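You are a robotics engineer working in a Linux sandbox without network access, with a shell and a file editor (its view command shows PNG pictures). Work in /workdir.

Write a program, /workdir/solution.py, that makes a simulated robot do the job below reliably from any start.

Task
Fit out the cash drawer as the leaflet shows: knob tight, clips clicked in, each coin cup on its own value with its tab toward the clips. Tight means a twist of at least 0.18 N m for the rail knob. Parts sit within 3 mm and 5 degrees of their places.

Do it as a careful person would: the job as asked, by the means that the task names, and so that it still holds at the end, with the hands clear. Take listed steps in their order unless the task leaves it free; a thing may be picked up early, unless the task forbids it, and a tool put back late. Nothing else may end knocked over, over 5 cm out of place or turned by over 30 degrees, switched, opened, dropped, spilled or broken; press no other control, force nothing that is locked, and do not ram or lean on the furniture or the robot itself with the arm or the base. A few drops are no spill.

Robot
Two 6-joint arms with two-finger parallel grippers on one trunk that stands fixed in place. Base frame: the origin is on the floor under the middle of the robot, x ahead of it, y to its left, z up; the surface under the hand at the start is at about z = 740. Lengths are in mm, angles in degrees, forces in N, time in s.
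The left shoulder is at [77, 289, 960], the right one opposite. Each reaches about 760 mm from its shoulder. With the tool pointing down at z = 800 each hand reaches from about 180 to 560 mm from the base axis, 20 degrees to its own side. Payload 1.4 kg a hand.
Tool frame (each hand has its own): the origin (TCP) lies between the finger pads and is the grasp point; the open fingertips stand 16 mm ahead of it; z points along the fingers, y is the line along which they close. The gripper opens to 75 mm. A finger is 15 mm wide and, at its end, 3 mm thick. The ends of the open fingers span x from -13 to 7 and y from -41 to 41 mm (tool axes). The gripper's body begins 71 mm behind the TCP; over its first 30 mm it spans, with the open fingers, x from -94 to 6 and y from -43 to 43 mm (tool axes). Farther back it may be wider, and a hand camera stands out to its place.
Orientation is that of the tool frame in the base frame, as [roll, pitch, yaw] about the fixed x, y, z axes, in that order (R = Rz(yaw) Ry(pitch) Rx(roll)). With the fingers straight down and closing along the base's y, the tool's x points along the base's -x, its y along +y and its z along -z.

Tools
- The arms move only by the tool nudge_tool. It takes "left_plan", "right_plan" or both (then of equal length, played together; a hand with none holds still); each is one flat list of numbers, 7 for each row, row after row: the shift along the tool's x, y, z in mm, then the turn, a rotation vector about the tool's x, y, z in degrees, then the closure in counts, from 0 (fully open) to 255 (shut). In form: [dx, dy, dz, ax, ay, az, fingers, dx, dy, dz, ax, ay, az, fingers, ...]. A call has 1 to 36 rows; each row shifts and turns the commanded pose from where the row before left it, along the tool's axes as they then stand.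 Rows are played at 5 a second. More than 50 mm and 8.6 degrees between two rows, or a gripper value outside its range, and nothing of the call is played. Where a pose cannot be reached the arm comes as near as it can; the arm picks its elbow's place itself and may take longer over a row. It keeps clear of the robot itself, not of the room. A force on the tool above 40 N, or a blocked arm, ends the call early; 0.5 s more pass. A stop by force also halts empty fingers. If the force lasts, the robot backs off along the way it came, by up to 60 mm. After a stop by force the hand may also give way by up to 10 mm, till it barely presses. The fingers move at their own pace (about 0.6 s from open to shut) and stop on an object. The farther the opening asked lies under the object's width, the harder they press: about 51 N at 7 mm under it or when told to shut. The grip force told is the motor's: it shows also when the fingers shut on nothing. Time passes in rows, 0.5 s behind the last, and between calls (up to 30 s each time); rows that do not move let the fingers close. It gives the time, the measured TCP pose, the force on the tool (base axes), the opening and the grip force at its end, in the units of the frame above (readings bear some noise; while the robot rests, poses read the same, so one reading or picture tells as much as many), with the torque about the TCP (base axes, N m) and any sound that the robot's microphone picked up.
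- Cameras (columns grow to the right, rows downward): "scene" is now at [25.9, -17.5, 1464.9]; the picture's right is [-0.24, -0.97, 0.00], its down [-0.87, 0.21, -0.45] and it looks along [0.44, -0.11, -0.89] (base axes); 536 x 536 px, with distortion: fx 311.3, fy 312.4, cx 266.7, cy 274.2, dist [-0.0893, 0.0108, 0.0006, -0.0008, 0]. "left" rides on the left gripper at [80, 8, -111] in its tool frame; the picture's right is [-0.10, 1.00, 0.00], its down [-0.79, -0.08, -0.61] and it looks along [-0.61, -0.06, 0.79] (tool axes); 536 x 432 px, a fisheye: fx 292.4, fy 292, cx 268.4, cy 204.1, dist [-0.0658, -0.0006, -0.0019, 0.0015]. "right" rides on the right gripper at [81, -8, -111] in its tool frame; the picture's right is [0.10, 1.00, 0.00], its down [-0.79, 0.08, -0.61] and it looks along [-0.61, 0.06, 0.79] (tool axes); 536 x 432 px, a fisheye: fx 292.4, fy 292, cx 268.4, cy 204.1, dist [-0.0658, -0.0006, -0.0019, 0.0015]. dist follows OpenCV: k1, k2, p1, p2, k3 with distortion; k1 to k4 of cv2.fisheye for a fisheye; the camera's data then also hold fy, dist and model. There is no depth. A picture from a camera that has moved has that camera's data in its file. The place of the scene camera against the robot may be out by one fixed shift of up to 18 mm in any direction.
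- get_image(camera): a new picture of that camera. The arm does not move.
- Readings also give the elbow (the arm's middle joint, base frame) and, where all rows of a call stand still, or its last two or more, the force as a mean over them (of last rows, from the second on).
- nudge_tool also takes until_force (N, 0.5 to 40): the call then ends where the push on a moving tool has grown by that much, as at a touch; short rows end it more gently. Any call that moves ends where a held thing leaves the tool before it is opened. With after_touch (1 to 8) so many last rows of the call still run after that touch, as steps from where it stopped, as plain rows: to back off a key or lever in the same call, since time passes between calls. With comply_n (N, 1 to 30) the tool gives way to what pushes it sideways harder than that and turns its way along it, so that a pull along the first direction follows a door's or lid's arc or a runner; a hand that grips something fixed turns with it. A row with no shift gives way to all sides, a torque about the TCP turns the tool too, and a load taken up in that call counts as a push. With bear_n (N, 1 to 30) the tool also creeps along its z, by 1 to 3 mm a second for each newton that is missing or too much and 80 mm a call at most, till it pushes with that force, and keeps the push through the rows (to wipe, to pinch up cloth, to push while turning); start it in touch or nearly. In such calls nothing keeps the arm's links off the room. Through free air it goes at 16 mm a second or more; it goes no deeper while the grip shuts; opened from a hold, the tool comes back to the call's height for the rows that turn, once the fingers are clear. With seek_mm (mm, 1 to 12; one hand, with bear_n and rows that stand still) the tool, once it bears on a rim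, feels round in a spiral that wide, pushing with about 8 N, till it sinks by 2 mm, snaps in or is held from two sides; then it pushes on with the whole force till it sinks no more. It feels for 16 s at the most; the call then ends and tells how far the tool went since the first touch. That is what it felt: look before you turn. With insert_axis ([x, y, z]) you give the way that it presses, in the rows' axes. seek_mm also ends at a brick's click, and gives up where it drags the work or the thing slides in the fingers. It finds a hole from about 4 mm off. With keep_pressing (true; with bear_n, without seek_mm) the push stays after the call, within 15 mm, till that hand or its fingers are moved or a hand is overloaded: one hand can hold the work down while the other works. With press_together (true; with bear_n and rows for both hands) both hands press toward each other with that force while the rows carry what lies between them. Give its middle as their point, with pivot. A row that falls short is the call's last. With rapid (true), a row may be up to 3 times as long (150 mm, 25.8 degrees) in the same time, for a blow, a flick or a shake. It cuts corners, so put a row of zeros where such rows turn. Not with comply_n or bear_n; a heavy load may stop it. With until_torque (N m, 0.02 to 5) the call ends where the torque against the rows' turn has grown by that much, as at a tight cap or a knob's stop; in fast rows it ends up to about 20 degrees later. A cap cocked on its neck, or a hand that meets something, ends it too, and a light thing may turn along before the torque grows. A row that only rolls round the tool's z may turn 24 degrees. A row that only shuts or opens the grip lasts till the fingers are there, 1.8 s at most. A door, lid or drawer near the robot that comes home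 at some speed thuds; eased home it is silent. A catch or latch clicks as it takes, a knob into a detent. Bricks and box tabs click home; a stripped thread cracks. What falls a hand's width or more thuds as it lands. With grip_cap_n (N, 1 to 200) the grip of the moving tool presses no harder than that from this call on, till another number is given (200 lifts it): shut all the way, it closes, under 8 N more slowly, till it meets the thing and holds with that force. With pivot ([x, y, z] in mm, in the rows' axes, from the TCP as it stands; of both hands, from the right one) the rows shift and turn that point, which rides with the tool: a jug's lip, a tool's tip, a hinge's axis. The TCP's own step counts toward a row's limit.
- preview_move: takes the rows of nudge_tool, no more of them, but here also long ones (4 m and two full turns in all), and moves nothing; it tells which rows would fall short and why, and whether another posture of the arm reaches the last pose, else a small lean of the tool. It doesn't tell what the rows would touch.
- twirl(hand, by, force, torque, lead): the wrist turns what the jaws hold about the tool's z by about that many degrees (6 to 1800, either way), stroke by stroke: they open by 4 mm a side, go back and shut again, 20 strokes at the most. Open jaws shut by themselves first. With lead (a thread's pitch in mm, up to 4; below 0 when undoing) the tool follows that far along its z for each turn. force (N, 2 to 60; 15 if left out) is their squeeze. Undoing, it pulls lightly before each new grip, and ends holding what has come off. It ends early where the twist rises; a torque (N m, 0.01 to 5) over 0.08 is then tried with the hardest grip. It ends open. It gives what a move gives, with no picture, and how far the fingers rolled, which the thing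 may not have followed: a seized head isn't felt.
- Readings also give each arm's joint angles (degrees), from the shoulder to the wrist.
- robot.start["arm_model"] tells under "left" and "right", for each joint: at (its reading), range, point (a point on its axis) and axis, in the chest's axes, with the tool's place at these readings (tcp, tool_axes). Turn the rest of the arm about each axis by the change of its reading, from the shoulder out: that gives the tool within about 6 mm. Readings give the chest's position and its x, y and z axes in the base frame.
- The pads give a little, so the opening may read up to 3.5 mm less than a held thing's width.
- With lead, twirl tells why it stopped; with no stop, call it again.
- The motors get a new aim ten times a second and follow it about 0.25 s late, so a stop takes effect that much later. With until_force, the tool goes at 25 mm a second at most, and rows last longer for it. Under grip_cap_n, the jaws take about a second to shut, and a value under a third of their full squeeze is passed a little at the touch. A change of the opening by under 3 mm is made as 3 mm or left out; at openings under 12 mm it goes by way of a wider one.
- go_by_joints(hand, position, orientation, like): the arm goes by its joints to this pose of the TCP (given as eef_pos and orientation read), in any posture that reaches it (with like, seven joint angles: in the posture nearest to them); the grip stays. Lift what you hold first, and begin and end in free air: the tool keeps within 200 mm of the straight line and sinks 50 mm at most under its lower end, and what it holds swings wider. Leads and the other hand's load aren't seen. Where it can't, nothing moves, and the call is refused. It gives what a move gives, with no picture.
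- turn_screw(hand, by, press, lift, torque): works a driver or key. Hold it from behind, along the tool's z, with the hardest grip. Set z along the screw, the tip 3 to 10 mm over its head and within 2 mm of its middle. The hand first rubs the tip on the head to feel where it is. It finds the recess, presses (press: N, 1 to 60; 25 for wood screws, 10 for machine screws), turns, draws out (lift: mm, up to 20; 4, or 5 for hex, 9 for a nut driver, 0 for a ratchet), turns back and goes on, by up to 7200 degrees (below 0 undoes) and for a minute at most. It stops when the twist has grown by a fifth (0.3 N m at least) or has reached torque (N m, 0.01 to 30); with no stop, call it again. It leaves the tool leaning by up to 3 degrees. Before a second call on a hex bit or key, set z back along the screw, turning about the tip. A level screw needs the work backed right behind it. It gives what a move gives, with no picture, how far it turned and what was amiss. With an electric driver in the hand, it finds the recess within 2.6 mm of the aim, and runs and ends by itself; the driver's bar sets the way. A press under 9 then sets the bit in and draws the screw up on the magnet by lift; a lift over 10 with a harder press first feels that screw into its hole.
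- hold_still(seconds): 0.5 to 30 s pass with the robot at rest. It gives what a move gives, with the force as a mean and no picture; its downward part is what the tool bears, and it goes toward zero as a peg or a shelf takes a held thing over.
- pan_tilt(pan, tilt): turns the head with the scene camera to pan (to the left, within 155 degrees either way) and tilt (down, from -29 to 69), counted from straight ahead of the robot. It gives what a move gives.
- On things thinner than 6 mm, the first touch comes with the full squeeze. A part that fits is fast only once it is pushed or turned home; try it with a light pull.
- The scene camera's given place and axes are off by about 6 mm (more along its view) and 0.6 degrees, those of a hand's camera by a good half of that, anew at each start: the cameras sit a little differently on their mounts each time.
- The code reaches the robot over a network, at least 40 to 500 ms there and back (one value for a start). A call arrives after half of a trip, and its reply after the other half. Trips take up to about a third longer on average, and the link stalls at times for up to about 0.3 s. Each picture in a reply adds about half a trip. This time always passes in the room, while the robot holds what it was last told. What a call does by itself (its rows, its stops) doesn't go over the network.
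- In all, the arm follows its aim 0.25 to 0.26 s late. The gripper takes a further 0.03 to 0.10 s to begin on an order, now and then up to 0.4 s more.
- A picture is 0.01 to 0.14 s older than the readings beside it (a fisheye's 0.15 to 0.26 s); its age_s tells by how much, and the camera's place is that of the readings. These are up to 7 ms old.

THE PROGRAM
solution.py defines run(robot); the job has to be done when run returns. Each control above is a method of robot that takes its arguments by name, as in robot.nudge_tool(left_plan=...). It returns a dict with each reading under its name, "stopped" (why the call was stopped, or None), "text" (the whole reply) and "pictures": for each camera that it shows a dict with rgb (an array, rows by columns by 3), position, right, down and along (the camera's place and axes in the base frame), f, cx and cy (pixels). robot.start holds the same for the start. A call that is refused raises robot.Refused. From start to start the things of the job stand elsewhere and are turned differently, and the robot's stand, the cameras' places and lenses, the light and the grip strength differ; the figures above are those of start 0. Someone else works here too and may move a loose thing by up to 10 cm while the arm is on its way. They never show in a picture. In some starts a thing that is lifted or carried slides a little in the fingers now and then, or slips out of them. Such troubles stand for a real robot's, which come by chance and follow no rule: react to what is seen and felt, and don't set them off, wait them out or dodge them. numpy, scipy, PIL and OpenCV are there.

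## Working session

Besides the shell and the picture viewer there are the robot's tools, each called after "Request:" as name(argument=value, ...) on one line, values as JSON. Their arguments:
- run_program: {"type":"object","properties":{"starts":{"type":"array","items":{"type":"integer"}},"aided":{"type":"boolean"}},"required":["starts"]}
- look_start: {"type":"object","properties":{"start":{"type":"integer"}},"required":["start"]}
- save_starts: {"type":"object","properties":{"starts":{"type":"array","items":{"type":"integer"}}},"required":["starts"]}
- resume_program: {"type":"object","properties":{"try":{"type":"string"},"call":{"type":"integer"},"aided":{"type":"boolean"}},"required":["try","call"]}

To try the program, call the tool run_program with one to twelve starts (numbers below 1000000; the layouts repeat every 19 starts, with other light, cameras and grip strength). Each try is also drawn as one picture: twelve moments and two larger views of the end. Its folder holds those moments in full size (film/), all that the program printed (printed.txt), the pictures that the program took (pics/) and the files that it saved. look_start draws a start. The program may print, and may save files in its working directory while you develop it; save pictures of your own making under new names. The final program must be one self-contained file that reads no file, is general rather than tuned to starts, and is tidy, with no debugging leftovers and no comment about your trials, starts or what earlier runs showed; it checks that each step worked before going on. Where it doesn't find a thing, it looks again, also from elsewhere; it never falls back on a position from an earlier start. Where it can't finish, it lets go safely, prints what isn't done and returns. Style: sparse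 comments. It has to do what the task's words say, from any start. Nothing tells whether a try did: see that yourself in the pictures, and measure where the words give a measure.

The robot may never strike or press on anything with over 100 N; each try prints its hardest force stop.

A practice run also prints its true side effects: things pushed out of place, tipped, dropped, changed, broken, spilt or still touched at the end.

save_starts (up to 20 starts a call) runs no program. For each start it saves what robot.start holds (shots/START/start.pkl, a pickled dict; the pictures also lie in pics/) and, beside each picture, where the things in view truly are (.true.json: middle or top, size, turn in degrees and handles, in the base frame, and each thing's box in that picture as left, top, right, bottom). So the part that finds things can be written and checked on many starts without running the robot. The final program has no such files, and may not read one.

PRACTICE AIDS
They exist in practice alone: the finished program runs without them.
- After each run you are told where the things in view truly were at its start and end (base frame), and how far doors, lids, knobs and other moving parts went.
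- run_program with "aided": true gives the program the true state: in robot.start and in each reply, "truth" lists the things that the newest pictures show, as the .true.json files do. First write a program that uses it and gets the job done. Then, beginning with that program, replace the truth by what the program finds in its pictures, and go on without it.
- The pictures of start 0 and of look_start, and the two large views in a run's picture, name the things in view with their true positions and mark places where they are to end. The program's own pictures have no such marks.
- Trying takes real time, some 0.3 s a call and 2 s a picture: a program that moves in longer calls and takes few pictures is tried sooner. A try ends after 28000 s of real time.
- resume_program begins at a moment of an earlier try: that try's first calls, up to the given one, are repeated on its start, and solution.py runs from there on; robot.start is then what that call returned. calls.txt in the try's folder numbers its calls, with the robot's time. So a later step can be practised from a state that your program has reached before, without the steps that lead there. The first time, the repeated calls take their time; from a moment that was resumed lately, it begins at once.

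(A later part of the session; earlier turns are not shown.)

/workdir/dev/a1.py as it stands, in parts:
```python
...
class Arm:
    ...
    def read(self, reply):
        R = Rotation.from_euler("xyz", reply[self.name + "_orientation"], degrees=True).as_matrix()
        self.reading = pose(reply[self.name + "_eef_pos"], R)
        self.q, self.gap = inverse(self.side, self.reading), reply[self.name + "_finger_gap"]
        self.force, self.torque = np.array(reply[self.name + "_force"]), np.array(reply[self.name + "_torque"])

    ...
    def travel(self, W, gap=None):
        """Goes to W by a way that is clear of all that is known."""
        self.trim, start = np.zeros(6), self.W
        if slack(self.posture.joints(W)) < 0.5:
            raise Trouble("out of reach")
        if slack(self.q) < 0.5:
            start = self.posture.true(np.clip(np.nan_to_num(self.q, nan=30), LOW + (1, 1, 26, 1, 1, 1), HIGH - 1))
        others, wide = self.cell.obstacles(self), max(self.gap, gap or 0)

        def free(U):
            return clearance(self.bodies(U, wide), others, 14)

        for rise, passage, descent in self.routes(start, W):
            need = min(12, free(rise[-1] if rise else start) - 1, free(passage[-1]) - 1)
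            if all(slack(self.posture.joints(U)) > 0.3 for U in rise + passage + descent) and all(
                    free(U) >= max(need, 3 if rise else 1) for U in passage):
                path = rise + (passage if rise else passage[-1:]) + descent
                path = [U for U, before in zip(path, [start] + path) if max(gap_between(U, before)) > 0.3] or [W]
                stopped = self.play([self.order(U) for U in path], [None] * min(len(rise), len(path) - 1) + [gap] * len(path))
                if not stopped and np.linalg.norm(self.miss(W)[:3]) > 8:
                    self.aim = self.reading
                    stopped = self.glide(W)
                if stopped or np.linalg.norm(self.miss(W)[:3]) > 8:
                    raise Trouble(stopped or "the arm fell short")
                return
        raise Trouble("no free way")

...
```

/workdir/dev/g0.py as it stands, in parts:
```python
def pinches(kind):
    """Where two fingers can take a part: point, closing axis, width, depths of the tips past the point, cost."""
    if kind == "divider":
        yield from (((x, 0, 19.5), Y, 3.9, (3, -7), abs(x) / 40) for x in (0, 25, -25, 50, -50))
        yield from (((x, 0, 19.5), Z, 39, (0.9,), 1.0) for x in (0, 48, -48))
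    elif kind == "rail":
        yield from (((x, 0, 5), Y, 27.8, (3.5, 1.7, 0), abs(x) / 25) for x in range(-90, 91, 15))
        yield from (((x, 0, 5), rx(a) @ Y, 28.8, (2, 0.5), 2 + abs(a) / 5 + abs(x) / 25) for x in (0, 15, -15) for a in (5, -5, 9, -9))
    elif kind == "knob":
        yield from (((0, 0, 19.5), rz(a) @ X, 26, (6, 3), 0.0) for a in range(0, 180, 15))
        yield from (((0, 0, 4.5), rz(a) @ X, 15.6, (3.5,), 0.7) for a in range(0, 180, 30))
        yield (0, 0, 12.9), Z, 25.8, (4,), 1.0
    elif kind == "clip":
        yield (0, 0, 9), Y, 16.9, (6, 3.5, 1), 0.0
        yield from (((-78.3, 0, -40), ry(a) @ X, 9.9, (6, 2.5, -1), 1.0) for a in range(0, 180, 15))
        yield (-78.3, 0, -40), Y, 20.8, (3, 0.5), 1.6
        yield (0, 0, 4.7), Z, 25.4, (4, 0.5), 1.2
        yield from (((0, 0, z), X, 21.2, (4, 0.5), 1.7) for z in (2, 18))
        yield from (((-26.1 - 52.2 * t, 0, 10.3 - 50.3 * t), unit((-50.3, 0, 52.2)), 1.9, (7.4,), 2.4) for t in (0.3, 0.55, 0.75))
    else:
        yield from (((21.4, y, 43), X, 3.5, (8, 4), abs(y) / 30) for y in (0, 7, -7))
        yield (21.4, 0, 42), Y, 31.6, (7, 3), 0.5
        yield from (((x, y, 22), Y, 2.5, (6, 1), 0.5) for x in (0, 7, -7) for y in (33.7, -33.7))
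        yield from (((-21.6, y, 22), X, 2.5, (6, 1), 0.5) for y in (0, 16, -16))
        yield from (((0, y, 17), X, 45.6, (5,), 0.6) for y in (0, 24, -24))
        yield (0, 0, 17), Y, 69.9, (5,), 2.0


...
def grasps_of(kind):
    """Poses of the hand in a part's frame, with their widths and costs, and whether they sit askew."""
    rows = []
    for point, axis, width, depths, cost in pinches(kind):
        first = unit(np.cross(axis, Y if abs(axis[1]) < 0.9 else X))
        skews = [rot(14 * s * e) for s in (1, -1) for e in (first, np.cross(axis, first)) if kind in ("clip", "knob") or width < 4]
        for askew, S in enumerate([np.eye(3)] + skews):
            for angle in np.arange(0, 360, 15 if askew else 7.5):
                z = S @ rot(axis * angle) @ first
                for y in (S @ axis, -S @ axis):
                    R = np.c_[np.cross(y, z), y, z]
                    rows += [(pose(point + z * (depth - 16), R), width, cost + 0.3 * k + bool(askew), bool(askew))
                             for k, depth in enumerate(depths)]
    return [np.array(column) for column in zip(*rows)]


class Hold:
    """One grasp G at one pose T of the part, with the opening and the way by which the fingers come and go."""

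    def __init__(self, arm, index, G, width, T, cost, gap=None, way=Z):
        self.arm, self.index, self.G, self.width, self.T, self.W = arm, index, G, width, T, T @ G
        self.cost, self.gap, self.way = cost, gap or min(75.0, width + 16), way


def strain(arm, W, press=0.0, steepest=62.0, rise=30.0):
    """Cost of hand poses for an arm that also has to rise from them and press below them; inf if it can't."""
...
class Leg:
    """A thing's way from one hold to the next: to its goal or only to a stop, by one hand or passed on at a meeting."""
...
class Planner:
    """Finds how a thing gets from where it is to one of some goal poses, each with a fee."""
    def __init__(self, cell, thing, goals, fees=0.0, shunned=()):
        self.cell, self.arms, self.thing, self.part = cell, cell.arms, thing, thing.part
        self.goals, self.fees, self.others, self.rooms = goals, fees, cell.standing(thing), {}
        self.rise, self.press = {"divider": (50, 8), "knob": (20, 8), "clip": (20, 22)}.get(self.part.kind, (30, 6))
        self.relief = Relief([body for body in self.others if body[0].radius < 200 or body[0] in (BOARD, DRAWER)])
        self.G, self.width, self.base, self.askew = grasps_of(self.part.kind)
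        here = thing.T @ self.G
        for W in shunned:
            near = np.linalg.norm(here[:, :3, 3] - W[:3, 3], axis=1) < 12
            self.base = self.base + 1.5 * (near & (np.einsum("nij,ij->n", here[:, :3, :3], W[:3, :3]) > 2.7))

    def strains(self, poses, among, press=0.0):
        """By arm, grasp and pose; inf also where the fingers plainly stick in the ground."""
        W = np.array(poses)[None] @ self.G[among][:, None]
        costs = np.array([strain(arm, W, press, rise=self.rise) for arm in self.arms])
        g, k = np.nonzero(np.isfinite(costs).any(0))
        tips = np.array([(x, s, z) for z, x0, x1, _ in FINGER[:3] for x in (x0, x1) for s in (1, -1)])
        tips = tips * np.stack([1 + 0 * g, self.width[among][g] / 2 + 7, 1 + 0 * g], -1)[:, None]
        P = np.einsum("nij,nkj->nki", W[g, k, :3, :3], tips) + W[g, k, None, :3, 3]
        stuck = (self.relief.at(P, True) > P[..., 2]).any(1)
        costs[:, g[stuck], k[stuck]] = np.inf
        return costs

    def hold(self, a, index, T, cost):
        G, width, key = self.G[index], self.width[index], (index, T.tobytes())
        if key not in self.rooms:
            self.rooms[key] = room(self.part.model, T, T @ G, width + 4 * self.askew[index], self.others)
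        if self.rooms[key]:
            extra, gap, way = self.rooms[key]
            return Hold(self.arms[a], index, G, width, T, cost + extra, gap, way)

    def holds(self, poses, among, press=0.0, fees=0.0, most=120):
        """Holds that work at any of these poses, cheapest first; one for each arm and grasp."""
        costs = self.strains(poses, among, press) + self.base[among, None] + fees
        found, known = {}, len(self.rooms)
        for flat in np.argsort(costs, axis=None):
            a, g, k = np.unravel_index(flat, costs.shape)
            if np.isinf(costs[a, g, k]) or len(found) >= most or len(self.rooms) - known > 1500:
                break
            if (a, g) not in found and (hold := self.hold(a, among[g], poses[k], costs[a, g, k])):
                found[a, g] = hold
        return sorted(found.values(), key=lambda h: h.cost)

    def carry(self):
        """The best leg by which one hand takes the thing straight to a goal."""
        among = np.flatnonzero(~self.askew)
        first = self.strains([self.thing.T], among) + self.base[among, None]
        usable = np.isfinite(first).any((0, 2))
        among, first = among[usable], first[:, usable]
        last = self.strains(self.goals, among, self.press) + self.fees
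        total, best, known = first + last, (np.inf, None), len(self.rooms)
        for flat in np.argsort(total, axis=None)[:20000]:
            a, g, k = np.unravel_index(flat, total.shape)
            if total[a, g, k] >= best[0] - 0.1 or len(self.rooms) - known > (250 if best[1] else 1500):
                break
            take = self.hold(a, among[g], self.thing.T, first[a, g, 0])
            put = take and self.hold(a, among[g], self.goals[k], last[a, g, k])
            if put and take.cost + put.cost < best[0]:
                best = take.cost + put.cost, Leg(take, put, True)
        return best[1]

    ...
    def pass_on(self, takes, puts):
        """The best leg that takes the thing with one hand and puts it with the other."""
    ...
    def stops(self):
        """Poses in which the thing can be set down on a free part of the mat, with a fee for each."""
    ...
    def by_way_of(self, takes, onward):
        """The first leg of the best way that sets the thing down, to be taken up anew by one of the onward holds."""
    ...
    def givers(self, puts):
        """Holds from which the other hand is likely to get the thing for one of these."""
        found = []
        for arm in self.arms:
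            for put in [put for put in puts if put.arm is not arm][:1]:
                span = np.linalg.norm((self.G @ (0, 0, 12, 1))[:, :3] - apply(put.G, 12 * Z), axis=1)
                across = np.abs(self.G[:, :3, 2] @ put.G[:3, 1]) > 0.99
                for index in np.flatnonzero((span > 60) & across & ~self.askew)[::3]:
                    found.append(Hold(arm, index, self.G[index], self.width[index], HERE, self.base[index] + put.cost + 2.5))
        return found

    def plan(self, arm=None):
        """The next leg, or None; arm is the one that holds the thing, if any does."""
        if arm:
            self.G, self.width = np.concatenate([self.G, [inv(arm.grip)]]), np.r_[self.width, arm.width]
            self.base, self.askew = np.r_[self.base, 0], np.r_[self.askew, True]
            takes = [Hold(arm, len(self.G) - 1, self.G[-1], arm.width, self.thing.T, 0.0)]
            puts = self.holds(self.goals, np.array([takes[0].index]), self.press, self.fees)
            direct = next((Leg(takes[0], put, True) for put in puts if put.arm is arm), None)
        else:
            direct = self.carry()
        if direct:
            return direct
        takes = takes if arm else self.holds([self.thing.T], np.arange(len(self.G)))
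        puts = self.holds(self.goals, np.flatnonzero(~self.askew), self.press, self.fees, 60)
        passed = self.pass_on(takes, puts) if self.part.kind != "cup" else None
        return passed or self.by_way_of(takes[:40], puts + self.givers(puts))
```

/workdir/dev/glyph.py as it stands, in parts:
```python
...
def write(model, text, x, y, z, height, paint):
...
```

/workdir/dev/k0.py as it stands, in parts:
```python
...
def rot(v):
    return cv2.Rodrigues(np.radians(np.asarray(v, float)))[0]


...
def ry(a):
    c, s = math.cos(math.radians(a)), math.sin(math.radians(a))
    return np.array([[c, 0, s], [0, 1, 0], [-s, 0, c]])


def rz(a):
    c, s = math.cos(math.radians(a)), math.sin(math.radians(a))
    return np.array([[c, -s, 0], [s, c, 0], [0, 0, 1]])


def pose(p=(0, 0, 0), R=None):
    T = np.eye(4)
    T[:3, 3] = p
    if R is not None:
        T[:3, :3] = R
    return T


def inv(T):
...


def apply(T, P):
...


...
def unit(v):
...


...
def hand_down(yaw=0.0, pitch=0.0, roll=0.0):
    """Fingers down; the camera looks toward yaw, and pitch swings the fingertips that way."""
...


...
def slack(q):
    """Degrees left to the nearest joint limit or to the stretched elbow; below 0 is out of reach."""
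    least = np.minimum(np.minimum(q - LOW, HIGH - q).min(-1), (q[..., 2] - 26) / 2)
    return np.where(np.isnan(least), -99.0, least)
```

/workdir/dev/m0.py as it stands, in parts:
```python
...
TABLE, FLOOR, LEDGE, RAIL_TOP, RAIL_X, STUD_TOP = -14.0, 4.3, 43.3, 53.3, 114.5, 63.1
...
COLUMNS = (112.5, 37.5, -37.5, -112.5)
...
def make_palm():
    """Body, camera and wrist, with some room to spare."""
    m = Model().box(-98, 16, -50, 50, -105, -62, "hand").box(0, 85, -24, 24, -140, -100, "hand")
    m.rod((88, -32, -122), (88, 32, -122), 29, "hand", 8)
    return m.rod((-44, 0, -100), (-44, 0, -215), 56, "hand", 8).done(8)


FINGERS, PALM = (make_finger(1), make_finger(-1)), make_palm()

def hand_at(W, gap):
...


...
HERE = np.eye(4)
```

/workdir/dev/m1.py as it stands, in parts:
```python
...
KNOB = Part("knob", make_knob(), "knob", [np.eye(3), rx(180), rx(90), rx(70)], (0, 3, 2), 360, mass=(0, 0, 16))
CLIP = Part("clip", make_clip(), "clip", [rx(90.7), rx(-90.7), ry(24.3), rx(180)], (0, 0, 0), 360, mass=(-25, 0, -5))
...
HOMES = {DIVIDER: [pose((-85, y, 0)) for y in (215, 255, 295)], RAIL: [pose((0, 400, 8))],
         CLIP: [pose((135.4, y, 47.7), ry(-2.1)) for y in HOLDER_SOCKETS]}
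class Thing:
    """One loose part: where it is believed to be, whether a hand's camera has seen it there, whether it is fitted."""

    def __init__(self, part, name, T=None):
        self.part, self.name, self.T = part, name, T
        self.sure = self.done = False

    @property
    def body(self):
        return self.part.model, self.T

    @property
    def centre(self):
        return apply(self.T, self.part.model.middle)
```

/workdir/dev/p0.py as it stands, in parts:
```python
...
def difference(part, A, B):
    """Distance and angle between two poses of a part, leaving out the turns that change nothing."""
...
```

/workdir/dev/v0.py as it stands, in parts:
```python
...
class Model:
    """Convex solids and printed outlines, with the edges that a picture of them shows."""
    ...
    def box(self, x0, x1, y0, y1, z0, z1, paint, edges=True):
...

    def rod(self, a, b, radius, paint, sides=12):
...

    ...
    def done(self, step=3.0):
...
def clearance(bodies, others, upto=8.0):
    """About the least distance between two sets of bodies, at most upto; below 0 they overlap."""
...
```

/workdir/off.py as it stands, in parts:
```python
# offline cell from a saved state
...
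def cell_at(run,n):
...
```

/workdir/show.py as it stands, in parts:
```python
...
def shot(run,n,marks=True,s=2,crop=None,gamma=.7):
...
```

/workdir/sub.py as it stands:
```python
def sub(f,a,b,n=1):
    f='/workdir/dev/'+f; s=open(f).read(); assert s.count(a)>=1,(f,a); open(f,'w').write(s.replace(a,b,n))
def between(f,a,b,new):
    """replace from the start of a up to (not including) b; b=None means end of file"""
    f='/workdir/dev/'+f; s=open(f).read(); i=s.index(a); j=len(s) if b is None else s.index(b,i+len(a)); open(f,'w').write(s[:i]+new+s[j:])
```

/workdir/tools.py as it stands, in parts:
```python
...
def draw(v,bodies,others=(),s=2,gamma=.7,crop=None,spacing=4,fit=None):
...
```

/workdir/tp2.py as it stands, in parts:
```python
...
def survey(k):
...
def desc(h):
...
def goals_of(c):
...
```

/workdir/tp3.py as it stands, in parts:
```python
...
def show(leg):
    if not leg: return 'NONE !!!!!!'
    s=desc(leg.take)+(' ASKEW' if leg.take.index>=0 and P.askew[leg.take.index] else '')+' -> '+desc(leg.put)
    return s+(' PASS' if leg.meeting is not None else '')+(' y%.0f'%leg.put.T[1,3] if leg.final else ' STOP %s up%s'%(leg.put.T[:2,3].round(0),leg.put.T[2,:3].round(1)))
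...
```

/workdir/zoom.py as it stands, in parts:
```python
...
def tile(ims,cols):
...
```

View /workdir/v/a.png

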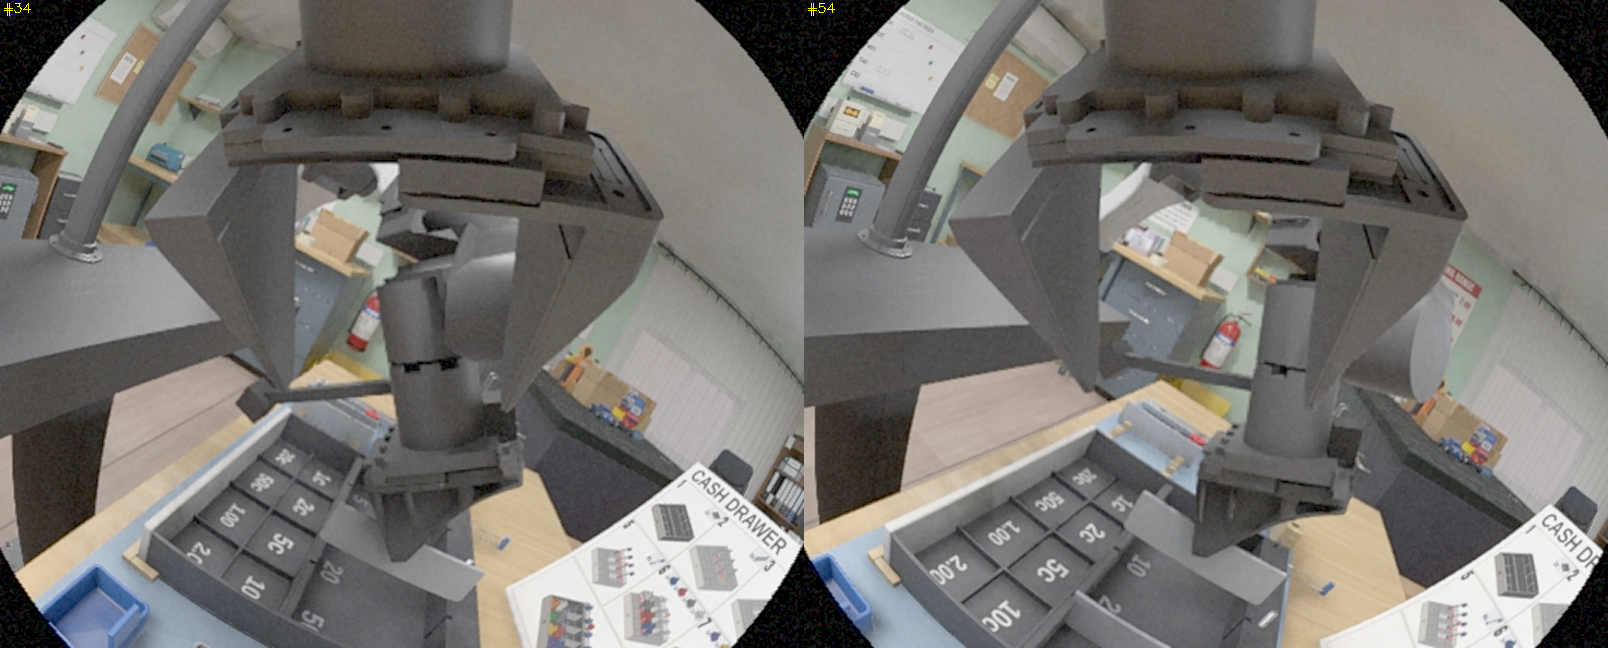

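```bash
cd /workdir; cat > t2.py <<'EOF'
exec(open('off.py').read())
def palm():
    m = Model().box(-95, 10, -45, 45, -100, -68, "hand").box(-10, 85, -3, 17, -133, -117, "hand")
    m.box(72,104,-8,24,-136,-104,"hand")
    return m.rod((-44, 0, -100), (-44, 0, -215), 36, "hand", 8).done(8)
ims=[]
for n in (34,75):
    run='015_start3'; v=shot(run,n,None); c=cell_at(run,n); L=c.arms[0]
    b=hand_at(L.W,L.gap)[:2]+[(palm(),L.W)]
    ims.append(draw(v,b,[],3,0.5,(150,60,420,330)))
cv2.imwrite('v/a.png',tile(ims,2))
for a in c.arms: print(a.mount[:3,3])
EOF
python t2.py
```

```text
[  83.8     7.76 -115.81]
[  81.59  -10.1  -117.76]
```

View /workdir/v/a.png

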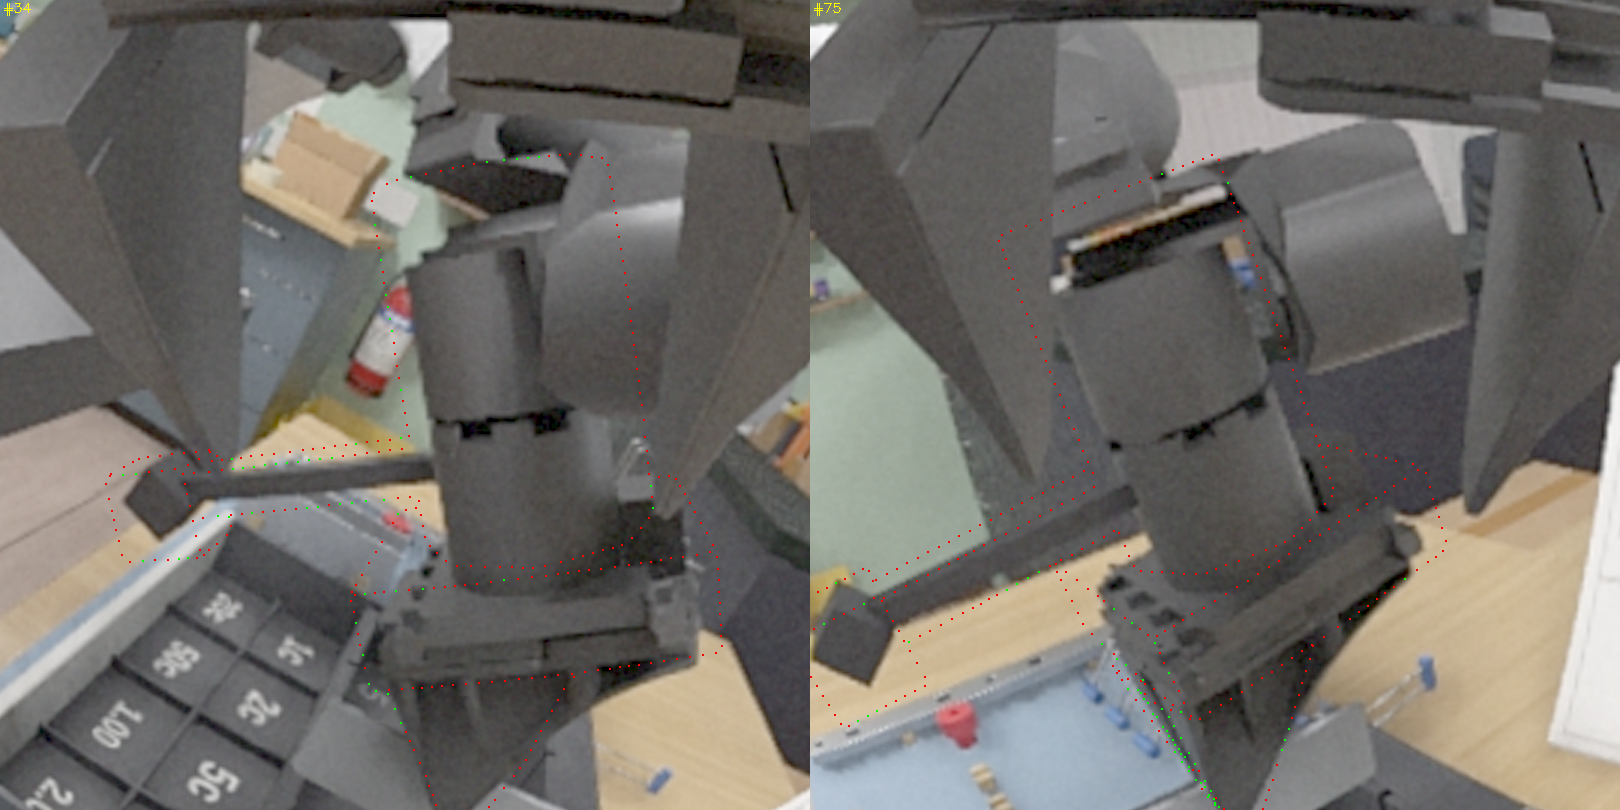

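```bash
cd /workdir; python - <<'EOF'
from sub import *
between('m0.py','''    m = Model().box(-98, 16, -50, 50''','''FINGERS, PALM''','''    m = Model().box(-96, 11, -46, 46, -102, -66, "hand").box(-10, 85, -17, 17, -134, -116, "hand")
    m.rod((88, -21, -121), (88, 21, -121), 18, "hand", 8).rod((-44, 0, -100), (-44, 0, -150), 36, "hand", 8)
    return m.rod((-44, 0, -150), (-44, 0, -215), 60, "hand", 8).done(8)


''')
sub('g0.py','''        yield from (((-78.3, 0, -40), ry(a) @ X, 9.9, (6, 2.5, -1), 1.0) for a in range(0, 180, 15))
''','''        for a in range(0, 180, 15):
            yield from (((-78.3, 0, -40) + ry(a) @ Z * off, ry(a) @ X, 9.9, (5, 0), 1 + abs(off) / 5) for off in (0, 3.5, -3.5))
''')
sub('g0.py','''        yield from (((0, 0, z), X, 21.2, (4, 0.5), 1.7) for z in (2, 18))
''','''        yield from (((0, 0, z), X, 21.2, (4, 0.5), 1.7) for z in (2, 18))
        for s in (1, -1):
            yield (0, 0, 9), unit((21.2 * s, 0, 16.8)), 27, (4, 0.5), 2.0
            yield (2.9 * s, 0, 4.7), unit((15.4 * s, 0, 25.4)), 29.7, (4, 0.5), 2.0
''')
between('g0.py','''    rows = []
    for point, axis''','''class Hold''','''    rows = []
    for point, axis, width, depths, cost in pinches(kind):
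        first = unit(np.cross(axis, Y if abs(axis[1]) < 0.9 else X))
        skews = [skew * first for skew in (14, -14, 27, -27)] + [skew * np.cross(axis, first) for skew in (14, -14)]
        for skew in [np.zeros(3)] + skews * (kind in ("clip", "knob")):
            S, askew = rot(skew), np.linalg.norm(skew) / 14
            for angle in np.arange(0, 360, 15 if askew else 7.5):
                z = S @ rot(axis * angle) @ first
                for y in (S @ axis, -S @ axis):
                    R = np.c_[np.cross(y, z), y, z]
                    rows += [(pose(point + z * (depth - 16), R), width, cost + 0.3 * k + 0.7 * askew, askew)
                             for k, depth in enumerate(depths)]
    return [np.array(column) for column in zip(*rows)]


''')
sub('g0.py','and whether they sit askew','and how far askew they sit')
sub('g0.py','width + 4 * self.askew[index]','width + 3.5 * self.askew[index]')
s=open('/workdir/dev/g0.py').read().replace('np.flatnonzero(~self.askew)','np.flatnonzero(self.askew == 0)').replace('& ~self.askew)','& (self.askew == 0))').replace('np.r_[self.askew, True]','np.r_[self.askew, 1]').replace('len(self.rooms) - known > 1500:\n                break\n            if (a, g) not','len(self.rooms) - known > 4000:\n                break\n            if (a, g) not')
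open('/workdir/dev/g0.py','w').write(s)
EOF
python t1.py 2 4 5 8 9 14 | cut -c1-330
```

```text
2 [158. 176.   5.] low -0.6 [1752  129] [904  18] [(('l', 9, 'own'), 478), (('l', 9, 'fin1'), 154), (('l', 9, 'fin0'), 87), (('l', 9, 'palm0'), 75), (('l', 9, 'open'), 24), (('l', 27, 'own'), 19), (('l', 29, 'own'), 16), (('l', 25, 'fin0'), 13), (('l', 1, 'own'), 9), (('l', 29, 'fin0'), 8), (('r', 9, 'fin0'), 8), (('l', 9, 'ok')
     ['l c3.2 t38 at[3. 2. 5.] g41', 'l c3.2 t38 at[0. 0. 5.] g41', 'l c3.9 t50 at[-82.   0. -39.] g19']
4 [182.  41.   1.] low -4.5 [827 471] [204  99] [(('l', 9, 'own'), 143), (('r', 9, 'own'), 62), (('l', 9, 'fin0'), 23), (('l', 9, 'palm0'), 19), (('r', 1, 'own'), 9), (('r', 9, 'palm0'), 8), (('r', 29, 'fin1'), 6), (('l', 9, 'palm7'), 4), (('r', 1, 'palm0'), 4), (('l', 9, 'open'), 3), (('l', 9, 'palm1'), 3), (('l', 21, 'own'), 3
     []
5 [182.  99.  -0.] low 0.5 [612 133] [219  22] [(('l', 9, 'own'), 147), (('l', 21, 'own'), 21), (('l', 21, 'fin0'), 19), (('r', 9, 'own'), 17), (('l', 27, 'own'), 12), (('r', 9, 'palm0'), 5), (('l', 9, 'palm0'), 4), (('l', 27, 'fin0'), 4), (('l', 21, 'palm9'), 3), (('l', 29, 'own'), 3), (('l', 9, 'fin0'), 2), (('l', 21, 'palm0')
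     []
8 [177.  -5.   3.] low -1.4 [ 559 1366] [ 447 1019] [(('r', 9, 'own'), 595), (('l', 9, 'own'), 314), (('l', 9, 'palm0'), 78), (('r', 9, 'palm0'), 69), (('r', 9, 'palm1'), 58), (('r', 9, 'palm8'), 54), (('r', 9, 'fin1'), 37), (('r', 1, 'own'), 34), (('r', 29, 'fin1'), 25), (('r', 27, 'fin1'), 24), (('r', 9, 'palm7'), 20), (('l', 
     ['r c3.7 t41 at[-81.   3. -42.] g29', 'r c4.0 t41 at[-78.   0. -40.] g29', 'r c4.5 t41 at[-79.   3. -39.] g29']
9 [170.  31.   3.] low -0.1 [ 862 2101] [ 21 168] [(('r', 21, 'own'), 39), (('r', 27, 'own'), 31), (('r', 9, 'own'), 11), (('r', 29, 'palm0'), 8), (('l', 27, 'own'), 7), (('r', 21, 'fin1'), 7), (('r', 29, 'fin0'), 7), (('r', 1, 'fin1'), 7), (('l', 29, 'own'), 6), (('r', 25, 'ok'), 4), (('r', 25, 'fin1'), 4), (('r', 27, 'fin1'), 
     ['r c4.5 t15 at[0. 4. 6.] g38', 'r c4.7 t27 at[-0.  0.  5.] g38', 'r c4.7 t41 at[-0.  0.  5.] g38']
14 [176. 211.   4.] low -1.4 [1263   99] [582   1] [(('l', 9, 'own'), 435), (('l', 9, 'fin1'), 61), (('l', 9, 'open'), 22), (('l', 27, 'own'), 12), (('l', 9, 'fin0'), 11), (('l', 21, 'own'), 10), (('l', 9, 'ok'), 6), (('l', 9, 'fin7'), 5), (('l', 9, 'palm9'), 4), (('l', 25, 'fin0'), 3), (('l', 29, 'fin0'), 3), (('l', 21, 'fin0')
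     ['l c2.7 t27 at[6. 2. 3.] g46', 'l c2.9 t22 at[-78.   0. -40.] g29', 'l c3.1 t22 at[-82.   0. -39.] g29']
```

```bash
cd /workdir; python - <<'EOF'
from sub import *
between('g0.py','''        for a in range(0, 180, 15):
            yield from (((-78.3''','''        yield from (((-26.1''','''        yield from (((-78.3, 0, -40), ry(a) @ X, 9.9, (6, 2, -1), 1.0) for a in range(0, 180, 15))
        yield (-78.3, 0, -40), Y, 20.8, (3, 0.5), 1.6
        yield (0, 0, 4.7), Z, 25.4, (4, 0.5), 1.2
''')
between('g0.py','''    """Poses of the hand in a part's frame, with''','''class Hold''','''    """Poses of the hand in a part's frame, with their widths and costs: each pinch from every side and both ways round."""
    rows = []
    for point, axis, width, depths, cost in pinches(kind):
        first = unit(np.cross(axis, Y if abs(axis[1]) < 0.9 else X))
        for angle in np.arange(0, 360, 7.5):
            z = rot(axis * angle) @ first
            for y in (axis, -axis):
                R = np.c_[np.cross(y, z), y, z]
                rows += [(pose(point + z * (depth - 16), R), width, cost + 0.3 * k) for k, depth in enumerate(depths)]
    return [np.array(column) for column in zip(*rows)]


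def rough_grasps(thing):
    """Grasps that only bring a lump of a small part between the pads, however the hand stands to its faces."""
    lumps = {"clip": [np.vstack(CLIP.hulls[::2]), CLIP.hulls[1]], "knob": [KNOB.hulls[0]]}.get(thing.part.kind, [])
    turns = np.array([hand_down(yaw, tilt) @ rz(spin) for tilt in range(4, 53, 6) for yaw in range(0, 360, 15 if tilt > 12 else 45)
                      for spin in range(0, 360, 10)])
    turns = turns[np.abs(turns[:, 2, 1]) < 0.55]
    slant, turns = np.abs(turns[:, 2, 1]), thing.T[:3, :3].T @ turns
    columns = [[np.zeros((0, 4, 4))], [[]], [[]]]
    for lump in lumps:
        local = lump @ turns
        middle, width = (local.min(1) + local.max(1)) / 2, np.ptp(local[..., 1], axis=1)
        for depth in (4, 0):
            for off in (0, 3, -3):
                G = np.tile(HERE, (len(turns), 1, 1))
                G[:, :3, :3], G[:, :3, 3] = turns, (turns @ (middle + (off, 0, depth - 16))[..., None])[..., 0]
                for column, value in zip(columns, (G, width, 3 + 2 * slant + abs(off) / 6 - depth / 8)):
                    column.append(value)
    return [np.concatenate(column) for column in columns]


''')
sub('g0.py','width + 3.5 * self.askew[index]','width')
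between('g0.py','''        self.G, self.width, self.base, self.askew =''','''        for W in shunned''','''        self.G, self.width, self.base = grasps_of(self.part.kind)
        self.exact = np.arange(len(self.G))
        self.rough = self.add(*rough_grasps(thing))
        here = thing.T @ self.G
''')
sub('g0.py','''    def strains(self, poses, among, press=0.0):
        """By arm, grasp and pose; inf also where the fingers plainly stick in the ground."""
        W = np.array(poses)[None] @ self.G[among][:, None]
        costs = np.array([strain(arm, W, press, rise=self.rise) for arm in self.arms])
''','''    def add(self, G, width, base):
        self.G, self.width, self.base = (np.concatenate(pair) for pair in zip((self.G, self.width, self.base), (G, width, base)))
        return np.arange(len(self.G) - len(G), len(self.G))

    def strains(self, poses, among, press=0.0):
        """By arm, grasp and pose; inf also where the fingers plainly stick in the ground."""
        W = np.array(poses)[None] @ self.G[among][:, None]
        rise = self.rise if poses is self.goals or self.thing.at_home else 6
        costs = np.array([strain(arm, W, press, rise=rise) for arm in self.arms])
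''')
sub('g0.py','''        among = np.flatnonzero(self.askew == 0)
        first = self.strains([self.thing.T], among) + self.base[among, None]
        usable = np.isfinite(first).any((0, 2))
        among, first = among[usable], first[:, usable]
''','''        first = self.strains([self.thing.T], self.exact) + self.base[self.exact, None]
        among = np.flatnonzero(np.isfinite(first).any((0, 2)))
        first = first[:, among]
''')
between('g0.py','''                span = np.linalg.norm((self.G @''','''        return found''','''                G = self.G[self.exact]
                span = np.linalg.norm((G @ (0, 0, 12, 1))[:, :3] - apply(put.G, 12 * Z), axis=1)
                for index in np.flatnonzero((span > 60) & (np.abs(G[:, :3, 2] @ put.G[:3, 1]) > 0.99))[::3]:
                    found.append(Hold(arm, index, G[index], self.width[index], HERE, self.base[index] + put.cost + 2.5))
''')
between('g0.py','''        if arm:
            self.G, self.width''',None,'''        if arm:
            among = self.add([inv(arm.grip)], [arm.width], [0.0])
            takes = [Hold(arm, among[0], self.G[-1], arm.width, self.thing.T, 0.0)]
            leg = next((Leg(takes[0], put, True) for put in self.holds(self.goals, among, self.press, self.fees) if put.arm is arm), None)
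        else:
            leg = self.carry()
        if leg:
            return leg
        takes = takes if arm else self.holds([self.thing.T], self.exact)
        puts = self.holds(self.goals, self.exact, self.press, self.fees, 60)
        leg = self.pass_on(takes, puts) if self.part.kind != "cup" else None
        if not (leg or arm):
            takes = sorted(takes + self.holds([self.thing.T], self.rough, most=40), key=lambda h: h.cost)
        return leg or self.by_way_of(takes[:40], puts + self.givers(puts))
''')
sub('m1.py','''    @property
    def centre(self):''','''    @property
    def at_home(self):
        return any(max(difference(self.part, self.T, home)) < 5 for home in HOMES.get(self.part, ()))

    @property
    def centre(self):''')
sub('k0.py','(q[..., 2] - 26) / 2','(q[..., 2] - 23) / 2')
sub('a1.py','(1, 1, 26, 1, 1, 1)','(1, 1, 23, 1, 1, 1)')
EOF
sed -i "s/(' ASKEW' if leg.take.index>=0 and P.askew\[leg.take.index\] else '')/(' ROUGH' if leg.take.index>=len(P.exact) else '')/" tp3.py
(python tp3.py 0 2 4 5 > /tmp/a.txt 2>&1 &  python tp3.py 7 8 9 14 > /tmp/b.txt 2>&1; wait); sleep 3; cat /tmp/a.txt /tmp/b.txt | grep -v " cup .* y-*[0-9]*$"
```

```text
== layout 0 [ 372. -139.]
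   clip [104. 450.  -4.] 2.0s l c3.9 t57 at[-42.   7.  -5.] g18 -> r c0.3 t0 at[0. 0. 3.] g33 PASS y-112
   grey cup [ -41. -482.    9.] 1.2s NONE !!!!!!
== layout 2 [471.   4.]
   rail [  0. 400.  13.] 1.8s l c0.6 t38 at[2. 0. 2.] g44 -> r c4.1 t38 at[45.  0.  5.] g44 PASS y0
   clip [158. 176.   5.] 2.8s NONE !!!!!!
   purple cup [ 147. -228.   26.] 2.2s r c1.0 t22 at[20. -0. 39.] g48 -> r c0.2 t23 at[20.  0. 39.] g48 STOP [-100. -215.] up[0. 0. 1.]
== layout 4 [413. -29.]
   clip [182.  41.   1.] 1.8s NONE !!!!!!
   clip [125. 198.   9.] 0.9s l c2.8 t24 at[-78.  -1. -40.] g19 -> r c2.5 t22 at[2. 0. 3.] g26 PASS y-38
== layout 5 [463.  14.]
   rail [  0. 400.  13.] 1.6s NONE !!!!!!
   clip [182.  99.  -0.] 2.9s l c4.7 t34 at[ 2. -2.  8.] g47 ROUGH -> l c0.9 t34 at[ 2. -2.  8.] g47 STOP [ 38. 390.] up[-0.4  0.   0.9]
   clip [ -1. 390.  12.] 0.1s l c0.5 t36 at[5. 0. 6.] g33 -> l c1.9 t60 at[5. 0. 6.] g33 y-112
   red cup [ 183. -378.   21.] 1.1s r c0.5 t36 at[21. -6. 38.] g20 -> r c1.4 t52 at[21. -6. 38.] g20 STOP [-125. -215.] up[0. 0. 1.]
== layout 7 [475. -34.]
   rail [ -0. 400.  13.] 1.3s NONE !!!!!!
   clip [100. 344.  32.] 1.6s NONE !!!!!!
   yellow cup [ 138. -364.   25.] 2.3s r c0.4 t30 at[21. -4. 36.] g20 -> r c0.6 t30 at[21. -4. 36.] g20 STOP [  50. -265.] up[0. 0. 1.]
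== layout 8 [414. -97.]
   clip [177.  -5.   3.] 1.2s r c5.2 t47 at[-46.   5.  -9.] g18 -> l c4.3 t38 at[-78.   0. -40.] g37 PASS y-38
   clip [ 33. 205.   9.] 2.7s l c1.1 t1 at[-78.   6. -40.] g26 -> r c0.4 t8 at[0. 0. 6.] g33 PASS y-112
   purple cup [ 180. -414.   18.] 1.9s r c0.3 t27 at[21. -6. 37.] g20 -> r c0.8 t45 at[21. -6. 37.] g20 STOP [  50. -315.] up[0. 0. 1.]
== layout 9 [ 417. -149.]
   clip [170.  31.   3.] 4.5s r c4.6 t28 at[1. 1. 7.] g43 ROUGH -> r c1.4 t27 at[1. 1. 7.] g43 STOP [  95. -323.] up[ 0. -1. -0.]
   clip [  75. -290.   10.] 2.5s r c1.1 t1 at[-78.   6. -40.] g26 -> l c4.7 t45 at[4. 0. 5.] g26 PASS y38
   clip [100. 344.  33.] 2.9s l c0.4 t10 at[ 1. -0.  3.] g33 -> l c0.2 t17 at[1. 0. 3.] g33 STOP [-81. 282.] up[-0.4  0.   0.9]
   clip [-100.  316.   12.] 0.2s r c0.7 t9 at[ 2. -0.  3.] g33 -> r c2.3 t15 at[2. 0. 3.] g26 y-38
== layout 14 [427.  20.]
   clip [176. 211.   4.] 3.1s l c4.8 t22 at[-1. -0.  8.] g47 ROUGH -> l c1.3 t45 at[-1. -0.  8.] g47 STOP [-14. 353.] up[-0.4  0.   0.9]
   clip [-51. 340.  12.] 0.2s l c0.3 t28 at[5. 0. 5.] g33 -> l c1.6 t53 at[5. 0. 5.] g33 y-112
```

```bash
cd /workdir; python - <<'EOF'
from sub import *
sub('g0.py','''        self.exact = np.arange(len(self.G))
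''','''        self.exact = np.arange(len(self.G))
        self.firm = np.flatnonzero(self.base < (0.95 if self.part in (CLIP, KNOB) else 99))
''')
sub('g0.py','''        first = self.strains([self.thing.T], self.exact) + self.base[self.exact, None]
        among = np.flatnonzero(np.isfinite(first).any((0, 2)))
        first = first[:, among]
''','''        first = self.strains([self.thing.T], self.firm) + self.base[self.firm, None]
        usable = np.isfinite(first).any((0, 2))
        among, first = self.firm[usable], first[:, usable]
''')
sub('g0.py','self.holds(self.goals, self.exact,','self.holds(self.goals, self.firm,')
EOF
cat > t1.py <<'EOF'
__name__='x'
exec(open('tp2.py').read())
from collections import Counter
def why(P,T,a,g):
    W=T@P.G[g]; w=P.width[g]
    if clearance(hand_at(W,w+1.6),[(P.part.model,T)],1)<0.1: return 'own'
    for i,b in enumerate(P.others):
        h=hand_at(W,w)
        if clearance(h[:2],[b],1)<0.6: return 'fin%d'%i
        if clearance(h[2:],[b],1)<0.6: return 'palm%d'%i
    return 'ok' if P.hold(a,g,T,0) else 'open'
def rep(P,T,al,name,poses=None):
    raw=np.array([strain(a,T@P.G[al],0,rise=6) for a in P.arms]); st=P.strains(poses or [T],al)[:,:,0]
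    print(name,np.isfinite(raw).sum(1),np.isfinite(st).sum(1),Counter((P.arms[a].name[0],why(P,T,a,al[g])) for a,g in list(zip(*np.nonzero(np.isfinite(st))))[::3]).most_common(9))
    h=P.holds([T],al); print('    ',len(h),[desc(x) for x in h[:3]]); return h
if 1:
  for k in (2,4):
    c=survey(k)
    for t,goals,press in goals_of(c)[:5]: t.T=goals[0]; t.done=True
    t=max(c.clips,key=lambda t:t.centre[0])
    P=Planner(c,t,[pose((RAIL_X,y,RAIL_TOP)) for y in COLUMNS]); rep(P,t.T,P.rough,k); print(len(P.stops()[0]))
  c=survey(0); t=c.cups['grey']; P=Planner(c,t,[pose((-52,37.5,FLOOR))]); print(t.T); rep(P,t.T,P.exact,'cup'); print(len(P.stops()[0]))
  for k in (5,7):
    c=survey(k)
    for t,goals,press in goals_of(c)[:3]: t.T=goals[0]; t.done=True
    t,goals,press=goals_of(c)[3]; P=Planner(c,t,goals); rep(P,t.T,P.exact,'rail take'); rep(P,goals[0],P.exact,'rail put',P.goals)
EOF
python t1.py | cut -c1-300
```

```text
2 [9529   95] [3761    3] [(('l', 'own'), 774), (('l', 'fin1'), 210), (('l', 'fin0'), 144), (('l', 'ok'), 41), (('l', 'open'), 37), (('l', 'palm0'), 23), (('l', 'palm9'), 10), (('l', 'palm7'), 7), (('l', 'palm1'), 5)]
     117 ['l c3.5 t34 at[3. 2. 5.] g45', 'l c3.8 t34 at[3. 2. 5.] g42', 'l c3.8 t34 at[4. 2. 7.] g48']
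76
4 [3963 4455] [407 379] [(('l', 'own'), 94), (('r', 'fin1'), 60), (('r', 'own'), 43), (('l', 'fin1'), 18), (('l', 'palm0'), 12), (('r', 'fin0'), 12), (('l', 'fin0'), 8), (('r', 'palm0'), 5), (('l', 'open'), 2)]
     1 ['l c6.8 t46 at[-77.  -2. -38.] g25']
64
[[   0.01    1.      0.03  -41.54]
 [  -0.01    0.03   -1.   -456.64]
 [  -1.      0.      0.01    8.9 ]
 [   0.      0.      0.      1.  ]]
cup [  0 169] [  0 147] [(('r', 'own'), 46), (('r', 'ok'), 3)]
     9 ['r c3.0 t7 at[ 5. -0. 16.] g75', 'r c3.0 t1 at[ 5. -0. 17.] g75', 'r c3.0 t8 at[ 5. -0. 18.] g75']
37
rail take [645   0] [630   0] [(('l', 'ok'), 167), (('l', 'own'), 24), (('l', 'fin0'), 11), (('l', 'palm0'), 8)]
     120 ['l c0.0 t1 at[ 0. -0.  2.] g44', 'l c0.1 t7 at[-0.  0.  2.] g44', 'l c0.1 t8 at[ 0. -0.  2.] g44']
rail put [270 150] [197 118] [(('l', 'own'), 31), (('l', 'fin1'), 21), (('r', 'fin1'), 20), (('r', 'own'), 19), (('l', 'palm0'), 14)]
     2 ['l c4.5 t38 at[-45.  -0.   5.] g44', 'l c5.2 t38 at[-60.  -0.   5.] g44']
rail take [643   0] [631   0] [(('l', 'ok'), 170), (('l', 'own'), 24), (('l', 'fin0'), 11), (('l', 'palm0'), 6)]
     120 ['l c0.0 t0 at[0. 0. 2.] g44', 'l c0.0 t7 at[-0.  0.  2.] g44', 'l c0.0 t8 at[ 0. -0.  2.] g44']
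rail put [104 101] [71 78] [(('r', 'own'), 20), (('l', 'palm0'), 10), (('l', 'own'), 9), (('r', 'fin1'), 6), (('l', 'fin1'), 5)]
     0 []
```

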